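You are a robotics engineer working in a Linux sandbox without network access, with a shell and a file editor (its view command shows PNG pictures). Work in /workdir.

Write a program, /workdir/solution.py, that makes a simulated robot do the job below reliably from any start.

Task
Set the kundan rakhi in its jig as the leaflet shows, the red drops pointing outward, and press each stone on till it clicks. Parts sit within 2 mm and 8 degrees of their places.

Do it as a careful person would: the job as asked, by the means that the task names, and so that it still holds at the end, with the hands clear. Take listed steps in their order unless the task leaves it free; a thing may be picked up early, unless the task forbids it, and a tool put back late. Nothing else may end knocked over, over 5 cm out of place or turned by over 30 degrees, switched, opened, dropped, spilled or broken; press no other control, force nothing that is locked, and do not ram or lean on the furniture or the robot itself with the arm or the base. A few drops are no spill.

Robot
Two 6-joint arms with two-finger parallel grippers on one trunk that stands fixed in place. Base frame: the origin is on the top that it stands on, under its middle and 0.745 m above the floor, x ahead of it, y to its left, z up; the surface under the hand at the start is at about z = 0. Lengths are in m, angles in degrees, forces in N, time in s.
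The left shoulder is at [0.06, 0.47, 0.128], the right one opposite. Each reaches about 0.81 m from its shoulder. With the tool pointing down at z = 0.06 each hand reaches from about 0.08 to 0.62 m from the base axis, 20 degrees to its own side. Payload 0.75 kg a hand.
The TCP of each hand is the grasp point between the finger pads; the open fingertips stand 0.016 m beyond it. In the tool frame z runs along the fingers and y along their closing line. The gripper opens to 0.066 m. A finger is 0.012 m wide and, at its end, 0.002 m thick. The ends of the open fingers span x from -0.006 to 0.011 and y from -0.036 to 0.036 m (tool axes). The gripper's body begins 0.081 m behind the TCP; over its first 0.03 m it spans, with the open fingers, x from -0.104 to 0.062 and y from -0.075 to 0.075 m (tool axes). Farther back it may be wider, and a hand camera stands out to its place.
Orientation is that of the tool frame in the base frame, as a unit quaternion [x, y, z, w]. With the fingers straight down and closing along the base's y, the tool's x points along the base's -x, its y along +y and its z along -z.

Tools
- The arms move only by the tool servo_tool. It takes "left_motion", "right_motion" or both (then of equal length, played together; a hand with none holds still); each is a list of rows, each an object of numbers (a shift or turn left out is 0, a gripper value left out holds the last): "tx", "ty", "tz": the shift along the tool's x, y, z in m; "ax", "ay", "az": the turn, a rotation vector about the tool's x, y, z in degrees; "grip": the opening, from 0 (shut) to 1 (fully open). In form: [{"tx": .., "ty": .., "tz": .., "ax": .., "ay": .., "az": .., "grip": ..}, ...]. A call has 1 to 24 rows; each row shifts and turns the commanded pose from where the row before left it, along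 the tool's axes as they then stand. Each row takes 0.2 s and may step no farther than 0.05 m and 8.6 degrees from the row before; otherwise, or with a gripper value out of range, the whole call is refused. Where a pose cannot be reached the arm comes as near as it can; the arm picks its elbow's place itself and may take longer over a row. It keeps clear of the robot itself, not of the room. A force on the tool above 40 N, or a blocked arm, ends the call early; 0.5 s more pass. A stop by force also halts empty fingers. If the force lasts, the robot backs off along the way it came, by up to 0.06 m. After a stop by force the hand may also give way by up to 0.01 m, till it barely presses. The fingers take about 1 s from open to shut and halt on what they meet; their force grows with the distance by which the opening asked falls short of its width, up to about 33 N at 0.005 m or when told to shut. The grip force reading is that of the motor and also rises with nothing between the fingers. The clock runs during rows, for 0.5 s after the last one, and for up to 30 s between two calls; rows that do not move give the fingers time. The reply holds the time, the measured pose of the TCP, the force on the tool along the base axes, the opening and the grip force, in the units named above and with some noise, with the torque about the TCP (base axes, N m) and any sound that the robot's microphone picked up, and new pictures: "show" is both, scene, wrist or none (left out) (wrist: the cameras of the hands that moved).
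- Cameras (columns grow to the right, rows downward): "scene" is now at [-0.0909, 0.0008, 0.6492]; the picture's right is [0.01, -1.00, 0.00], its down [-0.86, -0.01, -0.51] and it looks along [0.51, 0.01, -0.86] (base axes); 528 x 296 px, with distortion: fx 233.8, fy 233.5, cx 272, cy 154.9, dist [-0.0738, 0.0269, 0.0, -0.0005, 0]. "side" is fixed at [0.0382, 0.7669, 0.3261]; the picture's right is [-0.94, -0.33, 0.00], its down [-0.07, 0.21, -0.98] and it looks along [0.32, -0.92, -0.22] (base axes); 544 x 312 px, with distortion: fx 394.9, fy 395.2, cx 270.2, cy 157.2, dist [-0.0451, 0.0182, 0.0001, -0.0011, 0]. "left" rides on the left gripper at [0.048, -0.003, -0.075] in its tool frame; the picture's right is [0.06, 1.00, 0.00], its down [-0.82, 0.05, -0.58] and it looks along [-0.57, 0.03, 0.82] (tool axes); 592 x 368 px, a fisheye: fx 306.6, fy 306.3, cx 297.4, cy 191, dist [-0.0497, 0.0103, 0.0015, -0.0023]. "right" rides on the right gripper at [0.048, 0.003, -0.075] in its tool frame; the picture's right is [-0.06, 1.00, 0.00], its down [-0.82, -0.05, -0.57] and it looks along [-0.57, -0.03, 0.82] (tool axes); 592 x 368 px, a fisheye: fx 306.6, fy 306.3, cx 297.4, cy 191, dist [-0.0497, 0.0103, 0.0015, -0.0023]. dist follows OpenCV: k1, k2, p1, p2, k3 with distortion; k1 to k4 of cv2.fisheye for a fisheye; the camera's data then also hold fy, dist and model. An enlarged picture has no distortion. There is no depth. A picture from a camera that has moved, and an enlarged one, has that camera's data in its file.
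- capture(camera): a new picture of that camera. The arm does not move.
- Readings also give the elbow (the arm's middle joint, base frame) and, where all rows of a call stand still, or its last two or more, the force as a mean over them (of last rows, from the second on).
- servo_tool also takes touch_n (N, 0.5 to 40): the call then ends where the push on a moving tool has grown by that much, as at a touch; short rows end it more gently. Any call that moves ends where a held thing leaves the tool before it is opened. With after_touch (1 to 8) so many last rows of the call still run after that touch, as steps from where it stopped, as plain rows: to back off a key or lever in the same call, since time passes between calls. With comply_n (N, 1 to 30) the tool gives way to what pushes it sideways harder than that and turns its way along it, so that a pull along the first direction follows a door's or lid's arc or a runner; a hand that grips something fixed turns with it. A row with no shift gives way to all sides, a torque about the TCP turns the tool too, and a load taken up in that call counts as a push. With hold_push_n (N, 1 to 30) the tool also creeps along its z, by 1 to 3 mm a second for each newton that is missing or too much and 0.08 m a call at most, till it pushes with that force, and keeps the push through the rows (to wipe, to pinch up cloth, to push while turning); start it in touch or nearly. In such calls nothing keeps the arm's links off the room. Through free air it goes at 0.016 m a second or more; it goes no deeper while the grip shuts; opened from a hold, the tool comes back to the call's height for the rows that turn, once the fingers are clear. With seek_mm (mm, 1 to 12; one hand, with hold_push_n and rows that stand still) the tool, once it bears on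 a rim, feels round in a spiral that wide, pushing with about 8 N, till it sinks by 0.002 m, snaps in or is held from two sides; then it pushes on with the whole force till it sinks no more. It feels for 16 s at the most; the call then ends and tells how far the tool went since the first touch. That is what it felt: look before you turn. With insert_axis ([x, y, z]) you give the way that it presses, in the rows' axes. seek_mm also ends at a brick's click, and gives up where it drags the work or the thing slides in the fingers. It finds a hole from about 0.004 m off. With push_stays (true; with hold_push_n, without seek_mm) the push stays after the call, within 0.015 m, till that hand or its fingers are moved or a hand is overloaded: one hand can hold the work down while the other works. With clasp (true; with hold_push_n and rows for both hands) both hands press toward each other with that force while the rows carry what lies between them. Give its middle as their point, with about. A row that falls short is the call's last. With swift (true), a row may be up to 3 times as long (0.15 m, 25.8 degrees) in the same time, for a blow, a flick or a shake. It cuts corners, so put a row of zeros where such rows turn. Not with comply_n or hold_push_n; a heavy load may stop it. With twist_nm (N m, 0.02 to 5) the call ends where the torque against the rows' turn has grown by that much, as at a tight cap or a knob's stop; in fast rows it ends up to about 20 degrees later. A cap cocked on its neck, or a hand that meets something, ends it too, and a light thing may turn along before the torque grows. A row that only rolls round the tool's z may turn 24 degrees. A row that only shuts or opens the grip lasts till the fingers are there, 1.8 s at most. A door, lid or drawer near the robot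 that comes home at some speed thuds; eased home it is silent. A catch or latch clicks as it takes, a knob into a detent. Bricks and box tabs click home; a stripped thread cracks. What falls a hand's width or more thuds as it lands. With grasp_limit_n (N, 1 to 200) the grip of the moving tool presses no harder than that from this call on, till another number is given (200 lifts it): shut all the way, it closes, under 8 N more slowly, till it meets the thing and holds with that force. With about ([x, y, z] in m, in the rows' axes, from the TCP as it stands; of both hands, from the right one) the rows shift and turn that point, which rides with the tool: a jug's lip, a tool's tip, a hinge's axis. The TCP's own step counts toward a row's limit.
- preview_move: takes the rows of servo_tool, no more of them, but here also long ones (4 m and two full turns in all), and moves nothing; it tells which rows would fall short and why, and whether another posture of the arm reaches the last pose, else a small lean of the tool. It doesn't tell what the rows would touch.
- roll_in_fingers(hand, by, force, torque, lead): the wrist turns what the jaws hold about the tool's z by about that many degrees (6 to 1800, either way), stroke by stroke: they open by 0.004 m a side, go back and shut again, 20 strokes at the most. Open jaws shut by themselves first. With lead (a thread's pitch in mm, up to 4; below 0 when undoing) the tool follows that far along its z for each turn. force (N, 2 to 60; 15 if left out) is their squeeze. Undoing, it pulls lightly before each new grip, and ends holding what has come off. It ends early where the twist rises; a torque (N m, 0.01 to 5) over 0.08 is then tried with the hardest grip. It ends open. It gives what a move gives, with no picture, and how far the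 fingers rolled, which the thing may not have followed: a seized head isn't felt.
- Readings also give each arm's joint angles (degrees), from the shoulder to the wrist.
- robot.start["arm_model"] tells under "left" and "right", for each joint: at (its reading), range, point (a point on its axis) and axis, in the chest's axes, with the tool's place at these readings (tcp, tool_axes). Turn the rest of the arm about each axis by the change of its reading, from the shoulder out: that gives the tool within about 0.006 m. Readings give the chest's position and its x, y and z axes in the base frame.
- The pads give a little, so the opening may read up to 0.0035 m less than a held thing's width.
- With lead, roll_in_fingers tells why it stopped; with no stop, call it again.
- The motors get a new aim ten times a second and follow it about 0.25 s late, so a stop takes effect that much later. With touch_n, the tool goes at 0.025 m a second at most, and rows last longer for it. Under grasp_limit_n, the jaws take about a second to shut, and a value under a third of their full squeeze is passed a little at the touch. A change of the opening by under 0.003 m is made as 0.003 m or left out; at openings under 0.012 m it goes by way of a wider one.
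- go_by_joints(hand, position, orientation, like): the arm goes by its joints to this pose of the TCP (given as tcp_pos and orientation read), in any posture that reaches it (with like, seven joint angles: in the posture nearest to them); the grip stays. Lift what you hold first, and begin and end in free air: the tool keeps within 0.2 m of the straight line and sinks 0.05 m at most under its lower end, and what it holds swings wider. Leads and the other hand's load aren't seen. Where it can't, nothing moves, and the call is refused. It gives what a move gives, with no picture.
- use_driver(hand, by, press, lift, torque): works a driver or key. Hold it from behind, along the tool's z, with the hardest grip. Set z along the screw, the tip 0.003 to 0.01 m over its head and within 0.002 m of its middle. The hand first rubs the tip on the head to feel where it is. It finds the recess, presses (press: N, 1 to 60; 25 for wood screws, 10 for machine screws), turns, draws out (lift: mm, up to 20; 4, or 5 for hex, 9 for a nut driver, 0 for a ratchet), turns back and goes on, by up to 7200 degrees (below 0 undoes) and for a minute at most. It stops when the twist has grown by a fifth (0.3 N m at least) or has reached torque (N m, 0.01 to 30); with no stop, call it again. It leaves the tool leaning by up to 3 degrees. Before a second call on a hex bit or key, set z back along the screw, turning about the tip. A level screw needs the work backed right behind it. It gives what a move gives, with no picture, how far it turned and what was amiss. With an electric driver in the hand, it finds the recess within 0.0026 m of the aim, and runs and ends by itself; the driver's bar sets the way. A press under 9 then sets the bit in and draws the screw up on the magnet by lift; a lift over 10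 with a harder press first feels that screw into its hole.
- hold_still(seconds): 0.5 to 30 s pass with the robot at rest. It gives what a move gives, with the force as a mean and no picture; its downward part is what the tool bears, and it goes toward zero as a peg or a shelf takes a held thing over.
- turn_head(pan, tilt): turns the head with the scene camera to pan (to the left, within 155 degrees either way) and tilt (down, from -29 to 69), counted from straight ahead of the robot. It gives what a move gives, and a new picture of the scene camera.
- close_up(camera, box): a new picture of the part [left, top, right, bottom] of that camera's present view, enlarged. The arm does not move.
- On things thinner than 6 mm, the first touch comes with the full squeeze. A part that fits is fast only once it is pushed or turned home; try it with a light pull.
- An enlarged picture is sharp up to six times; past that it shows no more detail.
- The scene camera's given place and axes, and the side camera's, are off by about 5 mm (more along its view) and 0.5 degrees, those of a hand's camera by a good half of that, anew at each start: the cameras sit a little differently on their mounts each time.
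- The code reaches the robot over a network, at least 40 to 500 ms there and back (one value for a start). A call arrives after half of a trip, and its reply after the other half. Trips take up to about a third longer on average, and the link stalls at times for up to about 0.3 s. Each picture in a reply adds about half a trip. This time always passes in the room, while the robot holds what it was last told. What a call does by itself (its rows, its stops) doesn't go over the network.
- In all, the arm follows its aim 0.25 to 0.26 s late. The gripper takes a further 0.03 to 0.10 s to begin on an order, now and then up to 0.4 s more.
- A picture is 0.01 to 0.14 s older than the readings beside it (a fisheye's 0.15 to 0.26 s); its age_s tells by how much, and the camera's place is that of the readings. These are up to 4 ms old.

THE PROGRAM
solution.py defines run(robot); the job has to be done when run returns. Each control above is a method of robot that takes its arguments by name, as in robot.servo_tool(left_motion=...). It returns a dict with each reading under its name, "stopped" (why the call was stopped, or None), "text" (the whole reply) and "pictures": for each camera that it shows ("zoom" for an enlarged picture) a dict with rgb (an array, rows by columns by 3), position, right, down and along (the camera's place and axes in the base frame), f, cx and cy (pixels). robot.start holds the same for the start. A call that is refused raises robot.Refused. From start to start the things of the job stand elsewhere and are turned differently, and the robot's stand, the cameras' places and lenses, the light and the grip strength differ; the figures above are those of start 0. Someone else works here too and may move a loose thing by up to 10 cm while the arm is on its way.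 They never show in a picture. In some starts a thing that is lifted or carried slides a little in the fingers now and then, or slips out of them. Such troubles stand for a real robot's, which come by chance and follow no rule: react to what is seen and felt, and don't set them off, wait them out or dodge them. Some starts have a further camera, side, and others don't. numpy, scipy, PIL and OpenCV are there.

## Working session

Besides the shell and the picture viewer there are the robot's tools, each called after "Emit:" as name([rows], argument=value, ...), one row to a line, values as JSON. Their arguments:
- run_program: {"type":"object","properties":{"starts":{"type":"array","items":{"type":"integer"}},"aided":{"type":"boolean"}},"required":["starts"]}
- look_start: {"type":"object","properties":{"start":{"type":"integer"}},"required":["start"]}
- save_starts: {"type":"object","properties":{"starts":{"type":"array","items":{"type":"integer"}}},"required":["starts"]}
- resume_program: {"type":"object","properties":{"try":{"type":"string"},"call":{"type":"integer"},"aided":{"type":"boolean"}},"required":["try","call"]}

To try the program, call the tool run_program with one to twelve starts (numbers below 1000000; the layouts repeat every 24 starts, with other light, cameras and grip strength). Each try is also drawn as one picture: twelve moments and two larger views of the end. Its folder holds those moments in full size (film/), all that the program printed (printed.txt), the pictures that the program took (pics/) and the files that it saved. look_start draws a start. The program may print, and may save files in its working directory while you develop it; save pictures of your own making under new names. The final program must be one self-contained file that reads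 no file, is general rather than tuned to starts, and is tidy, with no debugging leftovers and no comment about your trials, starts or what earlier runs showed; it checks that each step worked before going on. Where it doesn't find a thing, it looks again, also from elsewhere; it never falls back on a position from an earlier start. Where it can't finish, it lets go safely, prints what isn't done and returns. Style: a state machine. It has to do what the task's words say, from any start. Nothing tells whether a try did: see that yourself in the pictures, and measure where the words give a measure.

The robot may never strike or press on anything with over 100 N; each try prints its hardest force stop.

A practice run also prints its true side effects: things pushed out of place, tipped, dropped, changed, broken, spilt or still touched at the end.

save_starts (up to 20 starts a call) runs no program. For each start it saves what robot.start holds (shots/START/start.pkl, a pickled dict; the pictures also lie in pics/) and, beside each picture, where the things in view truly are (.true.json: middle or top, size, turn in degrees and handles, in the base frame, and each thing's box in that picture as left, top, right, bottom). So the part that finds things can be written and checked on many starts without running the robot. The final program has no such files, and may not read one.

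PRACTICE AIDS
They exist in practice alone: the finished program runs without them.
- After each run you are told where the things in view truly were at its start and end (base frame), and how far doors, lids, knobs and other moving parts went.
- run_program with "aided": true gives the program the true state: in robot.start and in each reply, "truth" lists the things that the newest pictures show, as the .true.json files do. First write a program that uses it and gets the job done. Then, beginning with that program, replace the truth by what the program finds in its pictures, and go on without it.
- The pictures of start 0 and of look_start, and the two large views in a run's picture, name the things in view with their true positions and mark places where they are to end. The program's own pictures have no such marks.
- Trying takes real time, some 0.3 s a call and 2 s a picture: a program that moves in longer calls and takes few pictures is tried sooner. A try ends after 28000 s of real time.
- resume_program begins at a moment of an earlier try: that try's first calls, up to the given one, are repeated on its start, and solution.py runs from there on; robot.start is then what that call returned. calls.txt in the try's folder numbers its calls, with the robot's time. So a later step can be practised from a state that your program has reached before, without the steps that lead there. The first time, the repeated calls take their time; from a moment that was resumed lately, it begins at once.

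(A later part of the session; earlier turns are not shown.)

Emit:
run_program(starts=[100,113,126,139,152,165,178,191,204,217,230,243])

```text
start 100: the program ran to its end; ended at 530 s after 464 calls; force stops 0; side effects: none; picture: runs/030_start100/film.png
truly, at the start (base frame, m): crystal border middle [0.335, -0.005, 0.023], turned -90.0 degrees; ball chain border middle [0.253, 0.07, 0.023], turned -90.0 degrees; ruby border middle [0.335, 0.07, 0.023], turned -90.0 degrees; centre tile middle [0.265, -0.003, 0.022], turned -90.0 degrees; drop stone middle [0.358, -0.245, 0.024], turned 0.0 degrees; drop stone middle [0.358, -0.325, 0.024], turned 0.0 degrees; drop stone middle [0.314, -0.285, 0.024], turned 0.0 degrees; drop stone middle [0.27, -0.365, 0.024], turned 0.0 degrees; round stone middle [0.355, -0.285, 0.024], turned -90.0 degrees; round stone middle [0.311, -0.365, 0.024], turned -90.0 degrees; round stone middle [0.267, -0.245, 0.024], turned -90.0 degrees; round stone middle [0.267, -0.325, 0.024], turned -90.0 degrees; round stone middle [0.311, -0.325, 0.024], turned -90.0 degrees; orange t-shirt middle [0.271, 0.304, 0.032], its own corners (two of the hem, then the upper outer ends) [[0.192, 0.3, 0.001], [0.264, 0.308, 0.001], [0.32, 0.206, 0.001], [0.216, 0.381, 0.001]], the middle of its top edge [0.355, 0.282, 0.005], 20% lying open; rakhi tie middle [0.208, -0.237, 0.014]; rakhi backing middle [0.248, -0.135, 0.034], turned -90.0 degrees
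truly, at the end (base frame, m): crystal border middle [0.248, -0.135, 0.03], turned -139.0 degrees; ball chain border middle [0.248, -0.135, 0.033], turned -139.0 degrees; ruby border middle [0.248, -0.135, 0.036], turned -139.0 degrees; centre tile middle [0.248, -0.134, 0.038], turned -138.0 degrees; drop stone middle [0.225, -0.155, 0.031], turned -139.0 degrees; drop stone middle [0.228, -0.112, 0.031], turned 132.0 degrees; drop stone middle [0.268, -0.158, 0.031], turned -49.0 degrees; drop stone middle [0.271, -0.115, 0.031], turned 43.0 degrees; round stone middle [0.211, -0.133, 0.031], turned -94.0 degrees; round stone middle [0.246, -0.172, 0.031], turned -49.0 degrees; round stone middle [0.285, -0.137, 0.031], turned -137.0 degrees; round stone middle [0.25, -0.098, 0.031], turned -46.0 degrees; round stone middle [0.248, -0.135, 0.044], turned -93.0 degrees; orange t-shirt middle [0.271, 0.304, 0.032], its own corners (two of the hem, then the upper outer ends) [[0.192, 0.3, 0.001], [0.264, 0.308, 0.001], [0.32, 0.206, 0.001], [0.216, 0.381, 0.001]], the middle of its top edge [0.355, 0.282, 0.005], 20% lying open; rakhi tie middle [0.207, -0.238, 0.014]; rakhi backing middle [0.248, -0.135, 0.034], turned -94.0 degrees

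start 113: the program ran to its end; ended at 546 s after 484 calls; force stops 0; side effects: none; picture: runs/030_start113/film.png
truly, at the start (base frame, m): crystal border middle [0.335, -0.005, 0.023], turned -90.0 degrees; ball chain border middle [0.253, 0.07, 0.023], turned -90.0 degrees; ruby border middle [0.335, 0.07, 0.023], turned -90.0 degrees; centre tile middle [0.265, -0.003, 0.022], turned -90.0 degrees; drop stone middle [0.358, -0.245, 0.024], turned 0.0 degrees; drop stone middle [0.358, -0.325, 0.024], turned 0.0 degrees; drop stone middle [0.314, -0.285, 0.024], turned 0.0 degrees; drop stone middle [0.27, -0.365, 0.024], turned 0.0 degrees; round stone middle [0.355, -0.285, 0.024], turned -90.0 degrees; round stone middle [0.311, -0.365, 0.024], turned -90.0 degrees; round stone middle [0.267, -0.245, 0.024], turned -90.0 degrees; round stone middle [0.267, -0.325, 0.024], turned -90.0 degrees; round stone middle [0.311, -0.325, 0.024], turned -90.0 degrees; orange t-shirt middle [0.271, 0.304, 0.032], its own corners (two of the hem, then the upper outer ends) [[0.192, 0.3, 0.001], [0.264, 0.308, 0.001], [0.32, 0.206, 0.001], [0.216, 0.381, 0.001]], the middle of its top edge [0.355, 0.282, 0.005], 20% lying open; rakhi tie middle [0.208, -0.237, 0.014]; rakhi leaflet middle [0.528, -0.198, 0.133], turned -93.0 degrees
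truly, at the end (base frame, m): crystal border middle [0.248, -0.135, 0.03], turned -136.0 degrees; ball chain border middle [0.248, -0.135, 0.033], turned -136.0 degrees; ruby border middle [0.248, -0.135, 0.036], turned -136.0 degrees; centre tile middle [0.248, -0.135, 0.038], turned -136.0 degrees; drop stone middle [0.226, -0.113, 0.031], turned 132.0 degrees; drop stone middle [0.226, -0.157, 0.031], turned -135.0 degrees; drop stone middle [0.269, -0.157, 0.031], turned -45.0 degrees; drop stone middle [0.27, -0.114, 0.031], turned 45.0 degrees; round stone middle [0.211, -0.135, 0.031], turned -91.0 degrees; round stone middle [0.247, -0.172, 0.031], turned -46.0 degrees; round stone middle [0.285, -0.136, 0.031], turned -134.0 degrees; round stone middle [0.248, -0.098, 0.031], turned -44.0 degrees; round stone middle [0.248, -0.135, 0.044], turned -47.0 degrees; orange t-shirt middle [0.271, 0.304, 0.032], its own corners (two of the hem, then the upper outer ends) [[0.192, 0.3, 0.001], [0.264, 0.308, 0.001], [0.32, 0.206, 0.001], [0.216, 0.381, 0.001]], the middle of its top edge [0.355, 0.282, 0.005], 20% lying open; rakhi tie middle [0.207, -0.237, 0.014]; rakhi leaflet middle [0.528, -0.198, 0.133], turned -93.0 degrees

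start 126: the program ran to its end; ended at 1046 s after 698 calls; force stops 0; side effects: none; picture: runs/030_start126/film.png
truly, at the start (base frame, m): crystal border middle [0.385, 0.095, 0.023], turned -90.0 degrees; ball chain border middle [0.303, 0.17, 0.023], turned -90.0 degrees; ruby border middle [0.385, 0.17, 0.023], turned -90.0 degrees; centre tile middle [0.315, 0.097, 0.022], turned -90.0 degrees; drop stone middle [0.408, -0.145, 0.024], turned 0.0 degrees; drop stone middle [0.408, -0.225, 0.024], turned 0.0 degrees; drop stone middle [0.364, -0.185, 0.024], turned 0.0 degrees; drop stone middle [0.32, -0.265, 0.024], turned 0.0 degrees; round stone middle [0.405, -0.185, 0.024], turned -90.0 degrees; round stone middle [0.361, -0.265, 0.024], turned -90.0 degrees; round stone middle [0.317, -0.145, 0.024], turned -90.0 degrees; round stone middle [0.317, -0.225, 0.024], turned -90.0 degrees; round stone middle [0.361, -0.225, 0.024], turned -90.0 degrees; rakhi backing middle [0.298, -0.035, 0.034], turned -90.0 degrees; rakhi board middle [0.323, -0.035, 0.014], turned -90.0 degrees; rakhi tie middle [0.255, 0.069, 0.014]
truly, at the end (base frame, m): crystal border middle [0.298, -0.036, 0.03], turned -43.0 degrees; ball chain border middle [0.298, -0.036, 0.033], turned -43.0 degrees; ruby border middle [0.298, -0.035, 0.036], turned -133.0 degrees; centre tile middle [0.298, -0.036, 0.038], turned -133.0 degrees; drop stone middle [0.277, -0.058, 0.031], turned -133.0 degrees; drop stone middle [0.319, -0.013, 0.031], turned 47.0 degrees; drop stone middle [0.276, -0.014, 0.031], turned 136.0 degrees; drop stone middle [0.321, -0.057, 0.031], turned -42.0 degrees; round stone middle [0.261, -0.037, 0.031], turned -89.0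 degrees; round stone middle [0.299, -0.073, 0.031], turned -45.0 degrees; round stone middle [0.335, -0.035, 0.031], turned -132.0 degrees; round stone middle [0.297, 0.002, 0.031], turned -41.0 degrees; round stone middle [0.298, -0.036, 0.044], turned -89.0 degrees; orange t-shirt middle [0.321, 0.405, 0.032], its own corners (two of the hem, then the upper outer ends) [[0.242, 0.4, 0.001], [0.314, 0.408, 0.001], [0.37, 0.306, 0.001], [0.266, 0.481, 0.001]], the middle of its top edge [0.405, 0.382, 0.005], 20% lying open; rakhi tie middle [0.258, -0.137, 0.014]
Step 4: stopped in row 3 (left hand): the held thing left the tool; the commanded pose is now the measured one
Step 8: the red drop stone does not get down to its stud

start 139: the program ran to its end; ended at 395 s after 223 calls; force stops 0; side effects: none; picture: runs/030_start139/film.png
truly, at the start (base frame, m): crystal border middle [0.385, 0.045, 0.023], turned -90.0 degrees; ball chain border middle [0.303, 0.12, 0.023], turned -90.0 degrees; ruby border middle [0.385, 0.12, 0.023], turned -90.0 degrees; centre tile middle [0.315, 0.047, 0.022], turned -90.0 degrees; drop stone middle [0.408, -0.195, 0.024], turned 0.0 degrees; drop stone middle [0.408, -0.275, 0.024], turned 0.0 degrees; drop stone middle [0.364, -0.235, 0.024], turned 0.0 degrees; drop stone middle [0.32, -0.315, 0.024], turned 0.0 degrees; round stone middle [0.405, -0.235, 0.024], turned -90.0 degrees; round stone middle [0.361, -0.315, 0.024], turned -90.0 degrees; round stone middle [0.317, -0.195, 0.024], turned -90.0 degrees; round stone middle [0.317, -0.275, 0.024], turned -90.0 degrees; round stone middle [0.361, -0.275, 0.024], turned -90.0 degrees; rakhi tie middle [0.255, 0.019, 0.014]; rakhi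 backing middle [0.298, -0.085, 0.034], turned -90.0 degrees; rakhi board middle [0.323, -0.085, 0.014], turned -90.0 degrees
truly, at the end (base frame, m): crystal border middle [0.298, -0.084, 0.03], turned -49.0 degrees; ball chain border middle [0.297, -0.086, 0.035], turned -49.0 degrees; ruby border middle [0.385, 0.12, 0.023], turned -90.0 degrees; centre tile middle [0.315, 0.047, 0.022], turned -90.0 degrees; drop stone middle [0.408, -0.195, 0.024], turned 0.0 degrees; drop stone middle [0.408, -0.275, 0.024], turned 0.0 degrees; drop stone middle [0.364, -0.235, 0.024], turned 0.0 degrees; drop stone middle [0.32, -0.315, 0.024], turned 0.0 degrees; round stone middle [0.405, -0.235, 0.024], turned -90.0 degrees; round stone middle [0.361, -0.315, 0.024], turned -90.0 degrees; round stone middle [0.317, -0.195, 0.024], turned -90.0 degrees; round stone middle [0.317, -0.275, 0.024], turned -90.0 degrees; round stone middle [0.361, -0.275, 0.024], turned -90.0 degrees; orange t-shirt middle [0.321, 0.354, 0.032], its own corners (two of the hem, then the upper outer ends) [[0.242, 0.35, 0.001], [0.314, 0.358, 0.001], [0.37, 0.256, 0.001], [0.266, 0.431, 0.001]], the middle of its top edge [0.405, 0.332, 0.005], 20% lying open; rakhi tie middle [0.257, -0.187, 0.014]; rakhi backing middle [0.298, -0.084, 0.034], turned -94.0 degrees
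Step 2: stopped in row 16 (left hand): the held thing left the tool; the commanded pose is now the measured one
Step 2: the ball chain border is not between the fingers
Step 2: the ball chain border is not between the fingers
Step 2: the ball chain border is not between the fingers
Step 2: the ball chain border is not between the fingers
Step 2: the ball chain border is not between the fingers
Step 2: the ball chain border is not between the fingers
Step 2: the ball chain border is not between the fingers
Step 2: the ball chain border has slid in the fingers
Step 2: the ball chain border does not go over its step
Step 2: the ball chain border does not go over its step
Step 2: the ball chain border does not sit in its place
Not done: ball chain border, ruby border, centre tile, white stone, red drop stone, red drop stone, red drop stone, red drop stone, green stone, green stone, green stone, green stone

start 152: the program ran to its end; ended at 560 s after 491 calls; force stops 0; side effects: none; picture: runs/030_start152/film.png
truly, at the start (base frame, m): crystal border middle [0.435, -0.005, 0.023], turned -90.0 degrees; ball chain border middle [0.353, 0.07, 0.023], turned -90.0 degrees; ruby border middle [0.435, 0.07, 0.023], turned -90.0 degrees; centre tile middle [0.365, -0.003, 0.022], turned -90.0 degrees; drop stone middle [0.458, -0.245, 0.024], turned 0.0 degrees; drop stone middle [0.458, -0.325, 0.024], turned 0.0 degrees; drop stone middle [0.414, -0.285, 0.024], turned 0.0 degrees; drop stone middle [0.37, -0.365, 0.024], turned 0.0 degrees; round stone middle [0.455, -0.285, 0.024], turned -90.0 degrees; round stone middle [0.411, -0.365, 0.024], turned -90.0 degrees; round stone middle [0.367, -0.245, 0.024], turned -90.0 degrees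; round stone middle [0.367, -0.325, 0.024], turned -90.0 degrees; round stone middle [0.411, -0.325, 0.024], turned -90.0 degrees; orange t-shirt middle [0.371, 0.305, 0.032], its own corners (two of the hem, then the upper outer ends) [[0.292, 0.3, 0.001], [0.364, 0.308, 0.001], [0.42, 0.206, 0.001], [0.316, 0.381, 0.001]], the middle of its top edge [0.455, 0.282, 0.005], 20% lying open; rakhi tie middle [0.308, -0.237, 0.014]; rakhi backing middle [0.348, -0.135, 0.034], turned -90.0 degrees
truly, at the end (base frame, m): crystal border middle [0.347, -0.135, 0.03], turned -136.0 degrees; ball chain border middle [0.347, -0.135, 0.033], turned -137.0 degrees; ruby border middle [0.347, -0.135, 0.036], turned 44.0 degrees; centre tile middle [0.347, -0.135, 0.038], turned -136.0 degrees; drop stone middle [0.325, -0.156, 0.031], turned -137.0 degrees; drop stone middle [0.368, -0.157, 0.031], turned -46.0 degrees; drop stone middle [0.326, -0.112, 0.031], turned 134.0 degrees; drop stone middle [0.37, -0.114, 0.031], turned 44.0 degrees; round stone middle [0.31, -0.134, 0.031], turned -93.0 degrees; round stone middle [0.346, -0.172, 0.031], turned -2.0 degrees; round stone middle [0.384, -0.136, 0.031], turned -136.0 degrees; round stone middle [0.348, -0.098, 0.031], turned -44.0 degrees; round stone middle [0.347, -0.135, 0.044], turned -92.0 degrees; orange t-shirt middle [0.371, 0.305, 0.032], its own corners (two of the hem, then the upper outer ends) [[0.292, 0.3, 0.001], [0.364, 0.308, 0.001], [0.42, 0.206, 0.001], [0.316, 0.381, 0.001]], the middle of its top edge [0.455, 0.282, 0.005], 20% lying open; rakhi tie middle [0.307, -0.237, 0.014]; rakhi backing middle [0.347, -0.135, 0.034], turned -92.0 degrees

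start 165: the program ran to its end; ended at 307 s after 223 calls; force stops 0; side effects: none; picture: runs/030_start165/film.png
truly, at the start (base frame, m): crystal border middle [0.385, 0.145, 0.023], turned -90.0 degrees; ball chain border middle [0.303, 0.22, 0.023], turned -90.0 degrees; ruby border middle [0.385, 0.22, 0.023], turned -90.0 degrees; centre tile middle [0.315, 0.147, 0.022], turned -90.0 degrees; drop stone middle [0.408, -0.095, 0.024], turned 0.0 degrees; drop stone middle [0.408, -0.175, 0.024], turned 0.0 degrees; drop stone middle [0.364, -0.135, 0.024], turned 0.0 degrees; drop stone middle [0.32, -0.215, 0.024], turned 0.0 degrees; round stone middle [0.405, -0.135, 0.024], turned -90.0 degrees; round stone middle [0.361, -0.215, 0.024], turned -90.0 degrees; round stone middle [0.317, -0.095, 0.024], turned -90.0 degrees; round stone middle [0.317, -0.175, 0.024], turned -90.0 degrees; round stone middle [0.361, -0.175, 0.024], turned -90.0 degrees; rakhi backing middle [0.298, 0.015, 0.034], turned -90.0 degrees; rakhi tie middle [0.255, 0.119, 0.014]; rakhi board middle [0.323, 0.015, 0.014], turned -90.0 degrees
truly, at the end (base frame, m): crystal border middle [0.298, 0.016, 0.03], turned -45.0 degrees; ball chain border middle [0.297, 0.016, 0.033], turned -45.0 degrees; ruby border middle [0.385, 0.22, 0.023], turned -90.0 degrees; centre tile middle [0.315, 0.147, 0.022], turned -90.0 degrees; drop stone middle [0.408, -0.095, 0.024], turned 0.0 degrees; drop stone middle [0.408, -0.175, 0.024], turned 0.0 degrees; drop stone middle [0.364, -0.135, 0.024], turned 0.0 degrees; drop stone middle [0.32, -0.215, 0.024], turned 0.0 degrees; round stone middle [0.405, -0.135, 0.024], turned -90.0 degrees; round stone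 middle [0.361, -0.215, 0.024], turned -90.0 degrees; round stone middle [0.317, -0.095, 0.024], turned -90.0 degrees; round stone middle [0.317, -0.175, 0.024], turned -90.0 degrees; round stone middle [0.361, -0.175, 0.024], turned -90.0 degrees; orange t-shirt middle [0.321, 0.455, 0.032], its own corners (two of the hem, then the upper outer ends) [[0.242, 0.45, 0.001], [0.314, 0.458, 0.001], [0.37, 0.356, 0.001], [0.266, 0.531, 0.001]], the middle of its top edge [0.405, 0.432, 0.005], 20% lying open; rakhi tie middle [0.255, 0.119, 0.014]
Step 2: the ball chain border does not sit in its place
Step 2: the fingers did not close on the ball chain border
Step 2: the fingers did not close on the ball chain border
Step 2: the ball chain border is not between the fingers
Step 2: the fingers did not close on the ball chain border
Step 2: the ball chain border is not between the fingers
Step 2: the ball chain border is not between the fingers
Step 2: the ball chain border is not between the fingers
Step 2: the ball chain border is not between the fingers
Step 2: the ball chain border is not between the fingers
Step 2: the ball chain border is not between the fingers
Step 2: the ball chain border is not between the fingers
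Not done: ball chain border, ruby border, centre tile, white stone, red drop stone, red drop stone, red drop stone, red drop stone, green stone, green stone, green stone, green stone

start 178: the program ran to its end; ended at 709 s after 546 calls; force stops 0; side effects: none; picture: runs/030_start178/film.png
truly, at the start (base frame, m): crystal border middle [0.435, 0.145, 0.023], turned -90.0 degrees; ball chain border middle [0.353, 0.22, 0.023], turned -90.0 degrees; ruby border middle [0.435, 0.22, 0.023], turned -90.0 degrees; centre tile middle [0.365, 0.147, 0.022], turned -90.0 degrees; drop stone middle [0.458, -0.095, 0.024], turned 0.0 degrees; drop stone middle [0.458, -0.175, 0.024], turned 0.0 degrees; drop stone middle [0.414, -0.135, 0.024], turned 0.0 degrees; drop stone middle [0.37, -0.215, 0.024], turned 0.0 degrees; round stone middle [0.455, -0.135, 0.024], turned -90.0 degrees; round stone middle [0.411, -0.215, 0.024], turned -90.0 degrees; round stone middle [0.367, -0.095, 0.024], turned -90.0 degrees; round stone middle [0.367, -0.175, 0.024], turned -90.0 degrees; round stone middle [0.411, -0.175, 0.024], turned -90.0 degrees; rakhi backing middle [0.348, 0.015, 0.034], turned -90.0 degrees; rakhi tie middle [0.305, 0.119, 0.014]; rakhi board middle [0.373, 0.015, 0.014], turned -90.0 degrees
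truly, at the end (base frame, m): crystal border middle [0.348, 0.014, 0.03], turned -132.0 degrees; ball chain border middle [0.347, 0.015, 0.033], turned -132.0 degrees; ruby border middle [0.347, 0.014, 0.036], turned -132.0 degrees; centre tile middle [0.347, 0.014, 0.038], turned -41.0 degrees; drop stone middle [0.325, 0.035, 0.031], turned 138.0 degrees; drop stone middle [0.368, 0.037, 0.031], turned 48.0 degrees; drop stone middle [0.327, -0.009, 0.031], turned -132.0 degrees; drop stone middle [0.371, -0.006, 0.031], turned -42.0 degrees; round stone middle [0.31, 0.012, 0.031], turned -89.0 degrees; round stone middle [0.35, -0.023, 0.031], turned -43.0 degrees; round stone middle [0.385, 0.016, 0.031], turned 49.0 degrees; round stone middle [0.346, 0.052, 0.031], turned -42.0 degrees; round stone middle [0.348, 0.014, 0.044], turned -89.0 degrees; orange t-shirt middle [0.371, 0.455, 0.032], its own corners (two of the hem, then the upper outer ends) [[0.292, 0.45, 0.001], [0.364, 0.458, 0.001], [0.42, 0.356, 0.001], [0.316, 0.531, 0.001]], the middle of its top edge [0.455, 0.432, 0.005], 20% lying open; rakhi tie middle [0.304, 0.119, 0.014]

start 191: the program ran to its end; ended at 714 s after 508 calls; force stops 0; side effects: none; picture: runs/030_start191/film.png
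truly, at the start (base frame, m): crystal border middle [0.385, 0.045, 0.023], turned -90.0 degrees; ball chain border middle [0.303, 0.12, 0.023], turned -90.0 degrees; ruby border middle [0.385, 0.12, 0.023], turned -90.0 degrees; centre tile middle [0.315, 0.047, 0.022], turned -90.0 degrees; drop stone middle [0.408, -0.195, 0.024], turned 0.0 degrees; drop stone middle [0.408, -0.275, 0.024], turned 0.0 degrees; drop stone middle [0.364, -0.235, 0.024], turned 0.0 degrees; drop stone middle [0.32, -0.315, 0.024], turned 0.0 degrees; round stone middle [0.405, -0.235, 0.024], turned -90.0 degrees; round stone middle [0.361, -0.315, 0.024], turned -90.0 degrees; round stone middle [0.317, -0.195, 0.024], turned -90.0 degrees; round stone middle [0.317, -0.275, 0.024], turned -90.0 degrees; round stone middle [0.361, -0.275, 0.024], turned -90.0 degrees; rakhi tie middle [0.255, 0.019, 0.014]; rakhi backing middle [0.298, -0.085, 0.034], turned -90.0 degrees; rakhi board middle [0.323, -0.085, 0.014], turned -90.0 degrees
truly, at the end (base frame, m): crystal border middle [0.298, -0.086, 0.03], turned -48.0 degrees; ball chain border middle [0.298, -0.086, 0.033], turned -48.0 degrees; ruby border middle [0.298, -0.086, 0.036], turned -48.0 degrees; centre tile middle [0.298, -0.086, 0.038], turned -47.0 degrees; drop stone middle [0.275, -0.106, 0.031], turned -138.0 degrees; drop stone middle [0.321, -0.065, 0.031], turned 42.0 degrees; drop stone middle [0.278, -0.063, 0.031], turned 130.0 degrees; drop stone middle [0.318, -0.109, 0.031], turned -49.0 degrees; round stone middle [0.261, -0.084, 0.031], turned -94.0 degrees; round stone middle [0.296, -0.123, 0.031], turned -48.0 degrees; round stone middle [0.3, -0.049, 0.031], turned -48.0 degrees; round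 stone middle [0.335, -0.088, 0.031], turned -138.0 degrees; round stone middle [0.298, -0.086, 0.044], turned -93.0 degrees; orange t-shirt middle [0.321, 0.355, 0.032], its own corners (two of the hem, then the upper outer ends) [[0.242, 0.35, 0.001], [0.314, 0.358, 0.001], [0.37, 0.256, 0.001], [0.266, 0.431, 0.001]], the middle of its top edge [0.405, 0.332, 0.005], 20% lying open; rakhi tie middle [0.256, -0.188, 0.014]; rakhi backing middle [0.298, -0.086, 0.034], turned -93.0 degrees

start 204: the program ran to its end; ended at 315 s after 193 calls; force stops 0; side effects: none; picture: runs/030_start204/film.png
truly, at the start (base frame, m): crystal border middle [0.385, 0.195, 0.023], turned -90.0 degrees; ball chain border middle [0.303, 0.27, 0.023], turned -90.0 degrees; ruby border middle [0.385, 0.27, 0.023], turned -90.0 degrees; centre tile middle [0.315, 0.197, 0.022], turned -90.0 degrees; drop stone middle [0.408, -0.045, 0.024], turned 0.0 degrees; drop stone middle [0.408, -0.125, 0.024], turned 0.0 degrees; drop stone middle [0.364, -0.085, 0.024], turned 0.0 degrees; drop stone middle [0.32, -0.165, 0.024], turned 0.0 degrees; round stone middle [0.405, -0.085, 0.024], turned -90.0 degrees; round stone middle [0.361, -0.165, 0.024], turned -90.0 degrees; round stone middle [0.317, -0.045, 0.024], turned -90.0 degrees; round stone middle [0.317, -0.125, 0.024], turned -90.0 degrees; round stone middle [0.361, -0.125, 0.024], turned -90.0 degrees; rakhi tie middle [0.258, -0.037, 0.014]; rakhi tie middle [0.255, 0.169, 0.014]; rakhi backing middle [0.298, 0.065, 0.034], turned -90.0 degrees
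truly, at the end (base frame, m): crystal border middle [0.299, 0.065, 0.03], turned -134.0 degrees; ball chain border middle [0.299, 0.065, 0.033], turned -134.0 degrees; ruby border middle [0.385, 0.27, 0.023], turned -90.0 degrees; centre tile middle [0.315, 0.197, 0.022], turned -90.0 degrees; drop stone middle [0.408, -0.045, 0.024], turned 0.0 degrees; drop stone middle [0.408, -0.125, 0.024], turned 0.0 degrees; drop stone middle [0.364, -0.085, 0.024], turned 0.0 degrees; drop stone middle [0.32, -0.165, 0.024], turned 0.0 degrees; round stone middle [0.405, -0.085, 0.024], turned -90.0 degrees; round stone middle [0.361, -0.165, 0.024], turned -90.0 degrees; round stone middle [0.317, -0.045, 0.024], turned -90.0 degrees; round stone middle [0.317, -0.125, 0.024], turned -90.0 degrees; round stone middle [0.361, -0.125, 0.024], turned -90.0 degrees; orange t-shirt middle [0.321, 0.505, 0.032], its own corners (two of the hem, then the upper outer ends) [[0.242, 0.5, 0.001], [0.314, 0.508, 0.001], [0.37, 0.406, 0.001], [0.266, 0.581, 0.001]], the middle of its top edge [0.405, 0.482, 0.005], 20% lying open; rakhi tie middle [0.255, 0.169, 0.014]
Step 2: the ball chain border does not go over its step
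Step 2: the fingers did not close on the ball chain border
Step 2: the fingers did not close on the ball chain border
Step 2: the ball chain border is not between the fingers
Step 2: the fingers did not close on the ball chain border
Step 2: the ball chain border is not between the fingers
Step 2: the ball chain border is not between the fingers
Step 2: the ball chain border is not between the fingers
Step 2: the fingers did not close on the ball chain border
Step 2: the ball chain border is not between the fingers
Step 2: the ball chain border is not between the fingers
Step 2: the ball chain border is not between the fingers
Not done: ball chain border, ruby border, centre tile, white stone, red drop stone, red drop stone, red drop stone, red drop stone, green stone, green stone, green stone, green stone

start 217: the program ran to its end; ended at 749 s after 540 calls; force stops 0; side effects: none; picture: runs/030_start217/film.png
truly, at the start (base frame, m): crystal border middle [0.385, 0.145, 0.023], turned -90.0 degrees; ball chain border middle [0.303, 0.22, 0.023], turned -90.0 degrees; ruby border middle [0.385, 0.22, 0.023], turned -90.0 degrees; centre tile middle [0.315, 0.147, 0.022], turned -90.0 degrees; drop stone middle [0.408, -0.095, 0.024], turned 0.0 degrees; drop stone middle [0.408, -0.175, 0.024], turned 0.0 degrees; drop stone middle [0.364, -0.135, 0.024], turned 0.0 degrees; drop stone middle [0.32, -0.215, 0.024], turned 0.0 degrees; round stone middle [0.405, -0.135, 0.024], turned -90.0 degrees; round stone middle [0.361, -0.215, 0.024], turned -90.0 degrees; round stone middle [0.317, -0.095, 0.024], turned -90.0 degrees; round stone middle [0.317, -0.175, 0.024], turned -90.0 degrees; round stone middle [0.361, -0.175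, 0.024], turned -90.0 degrees; rakhi tie middle [0.255, 0.119, 0.014]; rakhi backing middle [0.298, 0.015, 0.034], turned -90.0 degrees; rakhi board middle [0.323, 0.015, 0.014], turned -90.0 degrees
truly, at the end (base frame, m): crystal border middle [0.298, 0.016, 0.03], turned -44.0 degrees; ball chain border middle [0.298, 0.016, 0.033], turned -44.0 degrees; ruby border middle [0.298, 0.016, 0.036], turned -134.0 degrees; centre tile middle [0.298, 0.016, 0.038], turned -44.0 degrees; drop stone middle [0.276, 0.037, 0.031], turned 137.0 degrees; drop stone middle [0.32, 0.038, 0.031], turned 47.0 degrees; drop stone middle [0.277, -0.006, 0.031], turned -133.0 degrees; drop stone middle [0.32, -0.006, 0.031], turned -44.0 degrees; round stone middle [0.298, 0.053, 0.031], turned -42.0 degrees; round stone middle [0.299, -0.021, 0.031], turned -45.0 degrees; round stone middle [0.261, 0.015, 0.031], turned -133.0 degrees; round stone middle [0.335, 0.017, 0.031], turned -134.0 degrees; round stone middle [0.298, 0.016, 0.044], turned -87.0 degrees; orange t-shirt middle [0.321, 0.454, 0.032], its own corners (two of the hem, then the upper outer ends) [[0.242, 0.45, 0.001], [0.314, 0.458, 0.001], [0.37, 0.356, 0.001], [0.266, 0.531, 0.001]], the middle of its top edge [0.405, 0.432, 0.005], 20% lying open; rakhi tie middle [0.255, 0.119, 0.014]

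start 230: the program ran to its end; ended at 750 s after 552 calls; force stops 0; side effects: none; picture: runs/030_start230/film.png
truly, at the start (base frame, m): crystal border middle [0.385, 0.195, 0.023], turned -90.0 degrees; ball chain border middle [0.303, 0.27, 0.023], turned -90.0 degrees; ruby border middle [0.385, 0.27, 0.023], turned -90.0 degrees; centre tile middle [0.315, 0.197, 0.022], turned -90.0 degrees; drop stone middle [0.408, -0.045, 0.024], turned 0.0 degrees; drop stone middle [0.408, -0.125, 0.024], turned 0.0 degrees; drop stone middle [0.364, -0.085, 0.024], turned 0.0 degrees; drop stone middle [0.32, -0.165, 0.024], turned 0.0 degrees; round stone middle [0.405, -0.085, 0.024], turned -90.0 degrees; round stone middle [0.361, -0.165, 0.024], turned -90.0 degrees; round stone middle [0.317, -0.045, 0.024], turned -90.0 degrees; round stone middle [0.317, -0.125, 0.024], turned -90.0 degrees; round stone middle [0.361, -0.125, 0.024], turned -90.0 degrees; rakhi tie middle [0.255, 0.169, 0.014]; rakhi backing middle [0.298, 0.065, 0.034], turned -90.0 degrees; rakhi board middle [0.323, 0.065, 0.014], turned -90.0 degrees
truly, at the end (base frame, m): crystal border middle [0.298, 0.065, 0.03], turned -133.0 degrees; ball chain border middle [0.298, 0.065, 0.033], turned -133.0 degrees; ruby border middle [0.298, 0.065, 0.036], turned -133.0 degrees; centre tile middle [0.298, 0.065, 0.038], turned -43.0 degrees; drop stone middle [0.277, 0.042, 0.031], turned -135.0 degrees; drop stone middle [0.319, 0.087, 0.031], turned 47.0 degrees; drop stone middle [0.275, 0.086, 0.031], turned 137.0 degrees; drop stone middle [0.32, 0.043, 0.031], turned -42.0 degrees; round stone middle [0.261, 0.063, 0.031], turned 0.0 degrees; round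 stone middle [0.299, 0.027, 0.031], turned -43.0 degrees; round stone middle [0.335, 0.065, 0.031], turned -42.0 degrees; round stone middle [0.297, 0.102, 0.031], turned 137.0 degrees; round stone middle [0.298, 0.064, 0.044], turned -89.0 degrees; orange t-shirt middle [0.321, 0.504, 0.032], its own corners (two of the hem, then the upper outer ends) [[0.242, 0.5, 0.001], [0.314, 0.508, 0.001], [0.37, 0.406, 0.001], [0.266, 0.581, 0.001]], the middle of its top edge [0.405, 0.482, 0.005], 20% lying open; rakhi tie middle [0.255, 0.168, 0.014]

start 243: the program ran to its end; ended at 775 s after 659 calls; force stops 0; side effects: none; picture: runs/030_start243/film.png
truly, at the start (base frame, m): crystal border middle [0.385, 0.195, 0.023], turned -90.0 degrees; ball chain border middle [0.303, 0.27, 0.023], turned -90.0 degrees; ruby border middle [0.385, 0.27, 0.023], turned -90.0 degrees; centre tile middle [0.315, 0.197, 0.022], turned -90.0 degrees; drop stone middle [0.408, -0.045, 0.024], turned 0.0 degrees; drop stone middle [0.408, -0.125, 0.024], turned 0.0 degrees; drop stone middle [0.364, -0.085, 0.024], turned 0.0 degrees; drop stone middle [0.32, -0.165, 0.024], turned 0.0 degrees; round stone middle [0.405, -0.085, 0.024], turned -90.0 degrees; round stone middle [0.361, -0.165, 0.024], turned -90.0 degrees; round stone middle [0.317, -0.045, 0.024], turned -90.0 degrees; round stone middle [0.317, -0.125, 0.024], turned -90.0 degrees; round stone middle [0.361, -0.125, 0.024], turned -90.0 degrees; rakhi tie middle [0.258, -0.038, 0.014]; rakhi tie middle [0.255, 0.169, 0.014]; rakhi backing middle [0.298, 0.065, 0.034], turned -90.0 degrees
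truly, at the end (base frame, m): crystal border middle [0.298, 0.063, 0.03], turned -129.0 degrees; ball chain border middle [0.298, 0.063, 0.033], turned -129.0 degrees; ruby border middle [0.298, 0.064, 0.036], turned -129.0 degrees; centre tile middle [0.298, 0.063, 0.038], turned -39.0 degrees; drop stone middle [0.278, 0.04, 0.031], turned -130.0 degrees; drop stone middle [0.317, 0.088, 0.031], turned 51.0 degrees; drop stone middle [0.274, 0.083, 0.031], turned 142.0 degrees; drop stone middle [0.322, 0.044, 0.031], turned -43.0 degrees; round stone middle [0.261, 0.06, 0.031], turned 3.0 degrees; round stone middle [0.302, 0.027, 0.031], turned -40.0 degrees; round stone middle [0.335, 0.068, 0.031], turned -40.0 degrees; round stone middle [0.294, 0.101, 0.031], turned 139.0 degrees; round stone middle [0.298, 0.064, 0.044], turned -84.0 degrees; orange t-shirt middle [0.321, 0.504, 0.032], its own corners (two of the hem, then the upper outer ends) [[0.242, 0.5, 0.001], [0.314, 0.508, 0.001], [0.37, 0.406, 0.001], [0.266, 0.581, 0.001]], the middle of its top edge [0.405, 0.482, 0.005], 20% lying open; rakhi tie middle [0.253, 0.168, 0.014]; rakhi leaflet middle [0.571, 0.125, 0.133], turned -92.0 degrees
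Step 12: the green stone does not get down to its stud
```

```bash
cd /workdir; for s in 165 204; do echo == $s; awk '/locate 1/{f=1} f' runs/030_start$s/notes.txt | cut -c1-140 | awk '/ locate \[/{ if ($(NF-1)+0 < 0.38) next } {print}' | grep -vE "recover|locate 1" | head -62; done
```

```text
== 165
[81 116s]    locate [-2.11  1.14 -0.58  0.23  0.01 -0.37] 0.79 209
[81 116s] take 1 ball chain border
[83 118s]    take/correct_part [ 0.03  0.01  0.06 -0.45  0.2  -0.11] 0.75 366
[90 126s]   settled 1.3 [ 0.31 -0.52  0.09] [-0.04  0.31  0.59] 369
[91 126s]    take/correct_part [-0.1   0.01 -0.11 -0.51  0.19 -0.01] 0.7 338
[92 127s]    width -1.3 sunk 0.9
[92 127s] bring 1 ball chain border
[95 132s]    bring/held [ 0.56  0.59  0.7   0.54  0.58 -0.03] 0.66 255
[96 132s]    bring/backing [-0.19  0.44 -0.4  -0.01  0.37 -0.03] 0.88 223
[99 136s]   settled 1 [ 0.71  0.18 -3.17] [ 0.49 -0.   -0.77] 531
[100 136s]    bring/held [-0.34  0.76  1.14  0.52 -0.71  0.18] 0.7 287
[100 136s]    hover [ 0.02  0.1   5.26  0.83 -1.05  0.38]
[100 136s] lower 1 ball chain border
[100 136s]      creep [-0.03  0.09  3.76] 1.1
[101 137s]      creep [-0.41 -0.68  3.43] 0.5
[102 138s]      creep [-0.38 -0.9   2.43] 0.3
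[103 138s]      creep [-0.69 -0.1   0.43] 2.6
[104 139s]      creep [-0.7  -0.1   0.23] 2.9
[105 140s]      creep [-0.7  -0.1   0.13] 2.9
[106 141s]      creep [-0.7  -0.1   0.13] 2.6
[107 141s]      creep [-0.7  -0.1   0.13] 1.8
[108 142s]      creep [-0.69 -0.1   0.13] 0.7
[108 142s]    lowered [-0.56  0.43  1.63  0.65 -0.98  0.34] 0.7
[108 142s] release 1 ball chain border
[111 146s] inspect 1 ball chain border
[112 146s]    inspect/seated/backing [ 0.8  -0.05  0.56 -0.08  0.37  0.33] 0.88 279
[113 146s]    inspect/seated [ 0.88  0.17 -0.02  0.02  0.07  0.02] 0.38 144
[115 148s]    inspect/seated/backing [-0.45  0.47 -0.33  0.03  0.22 -0.03] 0.89 217
[116 148s]    inspect/seated [ 0.48  0.16  0.04 -0.05  0.03 -0.43] 0.3 54
[116 148s] SETBACK the ball chain border does not sit in its place
[120 152s]    locate [-1.25  1.63 10.21 -0.68  0.71 -0.32] 0.58 125
[120 152s]    locate [-1.12  0.88  6.99 -0.78 -0.   -0.5 ] 0.56 112
[120 152s]    locate [-1.1   0.23  4.21 -0.48  0.26 -0.44] 0.57 114
[120 152s]    locate [-1.13 -0.23  2.06 -0.24  0.56 -0.47] 0.57 111
[120 152s] take 1 ball chain border
[122 159s]    take/correct_part [ 1.63 -2.39  0.3  -0.07 -0.16  0.25] 0.49 135
[136 172s]   settled 1.3 [0.83 0.61 3.09] [-0.27 -0.33  0.39] 530
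[137 172s]    take/correct_part [ 0.49 -0.02  0.52  0.02  0.29 -0.07] 0.56 174
[138 174s] SETBACK the fingers did not close on the ball chain border
[145 183s]    locate [-1.21  0.86  7.89 -0.08  0.47 -0.09] 0.48 93
[145 183s]    locate [-1.97  0.84  4.85  0.01  0.36 -0.02] 0.45 89
[145 183s]    locate [-2.71  0.79  1.9  -0.08  0.17  0.04] 0.45 87
[145 183s] take 1 ball chain border
[148 192s]    take/correct_part [-2.88 -0.72 -2.04 -0.14  0.52  0.1 ] 0.5 196
[158 202s]   settled 1.3 [-0.47  0.62 -3.88] [ 0.06  0.14 -0.18] 529
[159 202s]    take/correct_part [ 0.07 -0.3  -0.3   0.04  0.31 -0.04] 0.49 209
[160 204s] SETBACK the fingers did not close on the ball chain border
[165 210s]    locate [ 1.98  0.55  2.61 -0.09 -0.17 -0.38] 0.38 102
[165 210s] take 1 ball chain border
[167 215s]    take/correct_part [-0.99 -2.66  2.65 -0.07 -0.05  1.23] 0.0 0
[167 215s] SETBACK the ball chain border is not between the fingers
[171 219s]    locate [-1.96 -0.35  7.04 -0.51  0.6   0.44] 0.44 91
[171 219s]    locate [-1.72 -1.25  4.62  0.05  0.15  0.46] 0.41 83
[171 219s]    locate [-1.71 -1.71  3.04  1.04  0.85 -0.06] 0.47 98
[171 219s]    locate [-1.68 -2.82  0.09  1.18  0.88 -0.03] 0.45 95
[171 219s] take 1 ball chain border
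[173 226s]    take/correct_part [-0.33 -2.5  -1.43  0.38  0.2   0.17] 0.55 206
[184 237s]   settled 1.3 [0.82 0.23 3.04] [-0.61 -0.25  0.43] 542
[185 237s]    take/correct_part [-0.09 -0.96 -0.55  0.08 -0.18  0.13] 0.47 190
[186 239s] SETBACK the fingers did not close on the ball chain border
[191 246s]    locate [-0.39 -2.04 -0.8  -0.09 -0.37  0.18] 0.6 152
[191 246s] take 1 ball chain border
== 204
[63 108s]    locate [ 0.89  0.62 -0.58 -0.26  0.13 -0.09] 0.73 218
[63 108s] take 1 ball chain border
[65 110s]    take/correct_part [-0.17  0.2  -0.38 -0.2  -0.26  0.04] 0.64 312
[75 121s]   settled 1.3 [ 0.35 -0.19 -0.05] [-0.18 -0.68  0.56] 331
[76 121s]    take/correct_part [-0.32 -0.27  0.12 -0.23 -0.45 -0.04] 0.64 306
[77 124s]    width -1.2 sunk -0.1
[77 124s] bring 1 ball chain border
[80 128s]    bring/held [-0.21 -0.39  0.59  0.23  0.8   0.22] 0.74 240
[81 128s]    bring/backing [-0.1  -0.07 -0.12 -0.14  0.13  0.05] 0.9 230
[91 139s]   settled 1.3 [ 0.78  0.01 -1.18] [-0.32  0.22  0.34] 482
[92 139s]    bring/held [-0.1  -0.13 -0.01 -0.07  0.03  0.01] 0.74 296
[92 139s]    hover [-0.47 -0.21  5.81  0.51  0.21 -0.34]
[92 139s] lower 1 ball chain border
[92 139s]      creep [-0.47  0.2   4.31] 4.4
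[93 141s]      creep [-0.28  0.22  4.53] 9.9
[93 141s]    lowered [-0.35 -0.06  6.03  0.59  0.07 -0.36] 9.9
[93 141s] SETBACK the ball chain border does not go over its step
[100 150s]    locate [ 0.33 -3.09  0.29 -0.02 -0.04  0.13] 0.43 85
[100 150s]    locate [ 0.26 -1.28  6.79  0.51 -0.73 -0.29] 0.46 97
[100 150s]    locate [ 0.87 -1.3   4.18  0.91 -0.27 -0.24] 0.45 96
[100 150s]    locate [-0.41 -0.89  6.22  0.43 -0.68 -0.31] 0.42 86
[100 150s]    locate [ 0.02 -0.5   4.15 -0.13 -0.09 -0.12] 0.45 94
[100 150s] take 1 ball chain border
[102 156s]    take/correct_part [ 0.84  0.63 -1.01  0.07 -0.06  0.19] 0.54 204
[106 161s]   settled 1 [ 0.76  1.33 -0.72] [0.82 0.17 0.38] 483
[107 161s]    take/correct_part [-0.32 -0.06 -0.41  0.9  -0.06 -0.  ] 0.65 241
[108 168s] SETBACK the fingers did not close on the ball chain border
[115 177s]    locate [ 1.71 -0.46  5.71 -0.83  0.2  -0.49] 0.59 122
[115 177s]    locate [ 1.73 -1.29  2.65 -0.01  0.36 -0.33] 0.55 112
[115 177s]    locate [ 1.78 -2.01 -0.33 -0.27  0.11 -0.37] 0.58 114
[115 177s]    locate [ 1.75 -2.17 -2.08 -1.53  0.77 -0.34] 0.57 115
[115 177s] take 1 ball chain border
[118 186s]    take/correct_part [-0.26 -1.23  0.36 -0.13 -0.1   0.59] 0.53 176
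[124 194s]   settled 1.3 [ 2.13  1.98 -0.56] [ 0.12 -0.64  0.24] 482
[125 194s]    take/correct_part [-0.24  0.45  0.28  0.05  0.    0.09] 0.53 204
[126 196s] SETBACK the fingers did not close on the ball chain border
[131 203s]    locate [-0.15  3.77  1.94  0.17 -0.01  0.77] 0.38 96
[131 203s] take 1 ball chain border
[133 208s]    take/correct_part [-0.  0.  0.  0.  0.  0.] 0.0 0
[133 208s] SETBACK the ball chain border is not between the fingers
[137 213s]    locate [ 1.92 -3.79  2.8  -0.05  0.27 -0.08] 0.43 82
[137 213s]    locate [ 1.21 -3.74  3.18  0.07 -0.7   0.56] 0.41 75
[137 213s]    locate [ 1.42 -3.82  1.15  0.57 -0.36  0.15] 0.39 71
[137 213s] take 1 ball chain border
[139 217s]    take/correct_part [-0.66  0.22 -0.89  0.13 -0.19  0.32] 0.59 205
[142 221s]   settled 1 [-0.13  1.04 -0.68] [-0.44  0.53  0.24] 442
[143 221s]    take/correct_part [-0.04  0.22  0.38 -0.18 -0.42 -0.14] 0.51 184
[144 223s] SETBACK the fingers did not close on the ball chain border
[149 230s]    locate [-0.42 -0.49  0.78 -0.04  0.19  0.06] 0.48 130
[149 230s] take 1 ball chain border
[151 235s]    take/correct_part [ 0.  0. -0.  0.  0.  0.] 0.0 0
[151 235s] SETBACK the ball chain border is not between the fingers
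[153 237s]    locate [-3.12 -1.42  1.6  -0.14  0.04 -0.02] 0.46 120
[153 237s] take 1 ball chain border
[155 240s]    take/correct_part [ 0.  0. -0.  0.  0.  0.] 0.0 0
[155 240s] SETBACK the ball chain border is not between the fingers
[157 242s]    locate [ 0.84 -7.08 -0.44 -0.11 -0.14  0.13] 0.46 119
[157 242s] take 1 ball chain border
[159 247s]    take/correct_part [ 0.  0. -0.  0.  0.  0.] 0.0 0
[159 247s] SETBACK the ball chain border is not between the fingers
[163 251s]    locate [-2.2   9.65  4.88 -1.52  1.58  0.03] 0.5 103
[163 251s]    locate [-2.84  9.6   2.07 -1.7   1.41 -0.02] 0.49 104
```

```bash
cd /workdir && echo == 139; awk '/locate 1/{f=1} f' runs/030_start139/notes.txt | cut -c1-140 | awk '/ locate \[/{ if ($(NF-1)+0 < 0.38) next } {print}' | grep -vE "recover|locate 1" | head -24; echo == 126;  grep -B12 -A14 "held thing" runs/030_start126/notes.txt | cut -c1-140
```

```text
== 139
[78 146s]    locate [-2.68  0.49  0.08  0.01 -0.33  0.35] 0.84 238
[78 146s] take 1 ball chain border
[80 148s]    take/correct_part [-0.2  -0.27 -0.37 -0.25  0.03 -0.24] 0.74 334
[89 162s]   settled 1.3 [-0.42 -0.94  0.66] [ 0.13 -0.94  0.2 ] 393
[90 162s]    take/correct_part [-0.03  0.05 -0.37  0.2   0.28 -0.15] 0.76 345
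[91 164s]    width -1.1 sunk 0.7
[91 164s] bring 1 ball chain border
[93 170s] SETBACK stopped in row 16 (left hand): the held thing left the tool; the commanded pose is now the measured one
[98 179s]    locate [14.36  5.31 -0.74  0.02  0.04  2.7 ] 0.41 114
[98 179s] take 1 ball chain border
[101 188s]    take/correct_part [ 0.  0. -0.  0.  0.  0.] 0.0 0
[101 188s] SETBACK the ball chain border is not between the fingers
[103 191s]    locate [-6.26  9.03  1.16  0.03 -0.14 86.5 ] 0.42 122
[103 191s] take 1 ball chain border
[105 197s]    take/correct_part [0. 0. 0. 0. 0. 0.] 0.0 0
[105 197s] SETBACK the ball chain border is not between the fingers
[109 203s]    locate [-3.8   2.33  3.88 -1.01  2.29  1.09] 0.53 113
[109 203s]    locate [-3.43  1.29  3.77  1.7   0.23  1.05] 0.52 112
[109 203s]    locate [-3.43  2.28  1.62  1.71  0.69  0.16] 0.53 112
[109 203s]    locate [-3.54  3.29 -0.95  1.25  1.05 -0.05] 0.51 106
[109 203s]    locate [-8.06  8.31  0.98  0.02  0.05  1.55] 0.46 86
[109 203s] take 1 ball chain border
[111 211s]    take/correct_part [ 0.03 -2.45 -0.07  0.52  0.15  2.52] 0.45 150
[114 216s]   settled 1 [ 1.18 -0.69  2.68] [-0.11  0.85  0.43] 552
== 126
[153 242s]    inspect/seated [-0.2  -0.09 -0.07  0.04 -0.11  0.76] 0.78 535
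[153 242s]    SEATED [0.21 0.76]
[153 242s] choose 3 centre tile
[153 242s]   plan left 0.3 1.6 [319.01 101.61  22.7 ] tilt 4
[153 242s] locate 3 centre tile
[155 247s]    locate [-3.55 -2.8  -0.64 -0.3   0.03  0.68] 0.98 396
[155 247s] take 3 centre tile
[157 249s]    take/correct_part [-0.11  0.04 -0.61 -0.66  0.14 -0.01] 0.85 683
[161 256s]   settled 1 [ 1.82 -0.3   0.77] [-0.19  0.82  0.48] 455
[162 256s]    take/correct_part [ 0.08 -0.31 -0.09 -0.51  0.08  0.01] 0.88 706
[163 258s]    width -0.9 sunk -0.4
[163 258s] bring 3 centre tile
[164 260s] SETBACK stopped in row 3 (left hand): the held thing left the tool; the commanded pose is now the measured one
[164 260s] recover 3 centre tile
[167 266s] locate 3 centre tile
[169 268s]    locate [ 0.14  1.49 -0.56 -0.31 -0.05  0.63] 0.97 386
[169 268s] take 3 centre tile
[171 274s]    take/correct_part [-0.5  -0.57 -0.4   0.14 -0.05 -0.01] 0.76 611
[184 292s]   settled 1.6 [ 0.4  -0.47 -0.62] [-0.01 -0.3   0.11] 459
[185 292s]    take/correct_part [ 0.09 -0.11 -0.02  0.14 -0.01 -0.02] 0.77 614
[186 295s]    width -1.2 sunk 0.3
[186 295s] bring 3 centre tile
[189 300s]    bring/held [-0.14 -0.11  0.35  0.1   0.05  0.27] 0.88 546
[190 300s]    bring/backing [-0.17 -0.1   0.16  0.1   0.24 -0.02] 0.88 199
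[195 308s]   settled 1.3 [-0.3   0.97 -4.73] [0.7  0.06 0.37] 563
[196 308s]    bring/held [-0.2  -1.02  0.24  0.01 -0.19 -0.11] 0.86 515
[196 308s]    hover [ 0.33 -0.49  8.97  0.14  0.19 -0.01]
```

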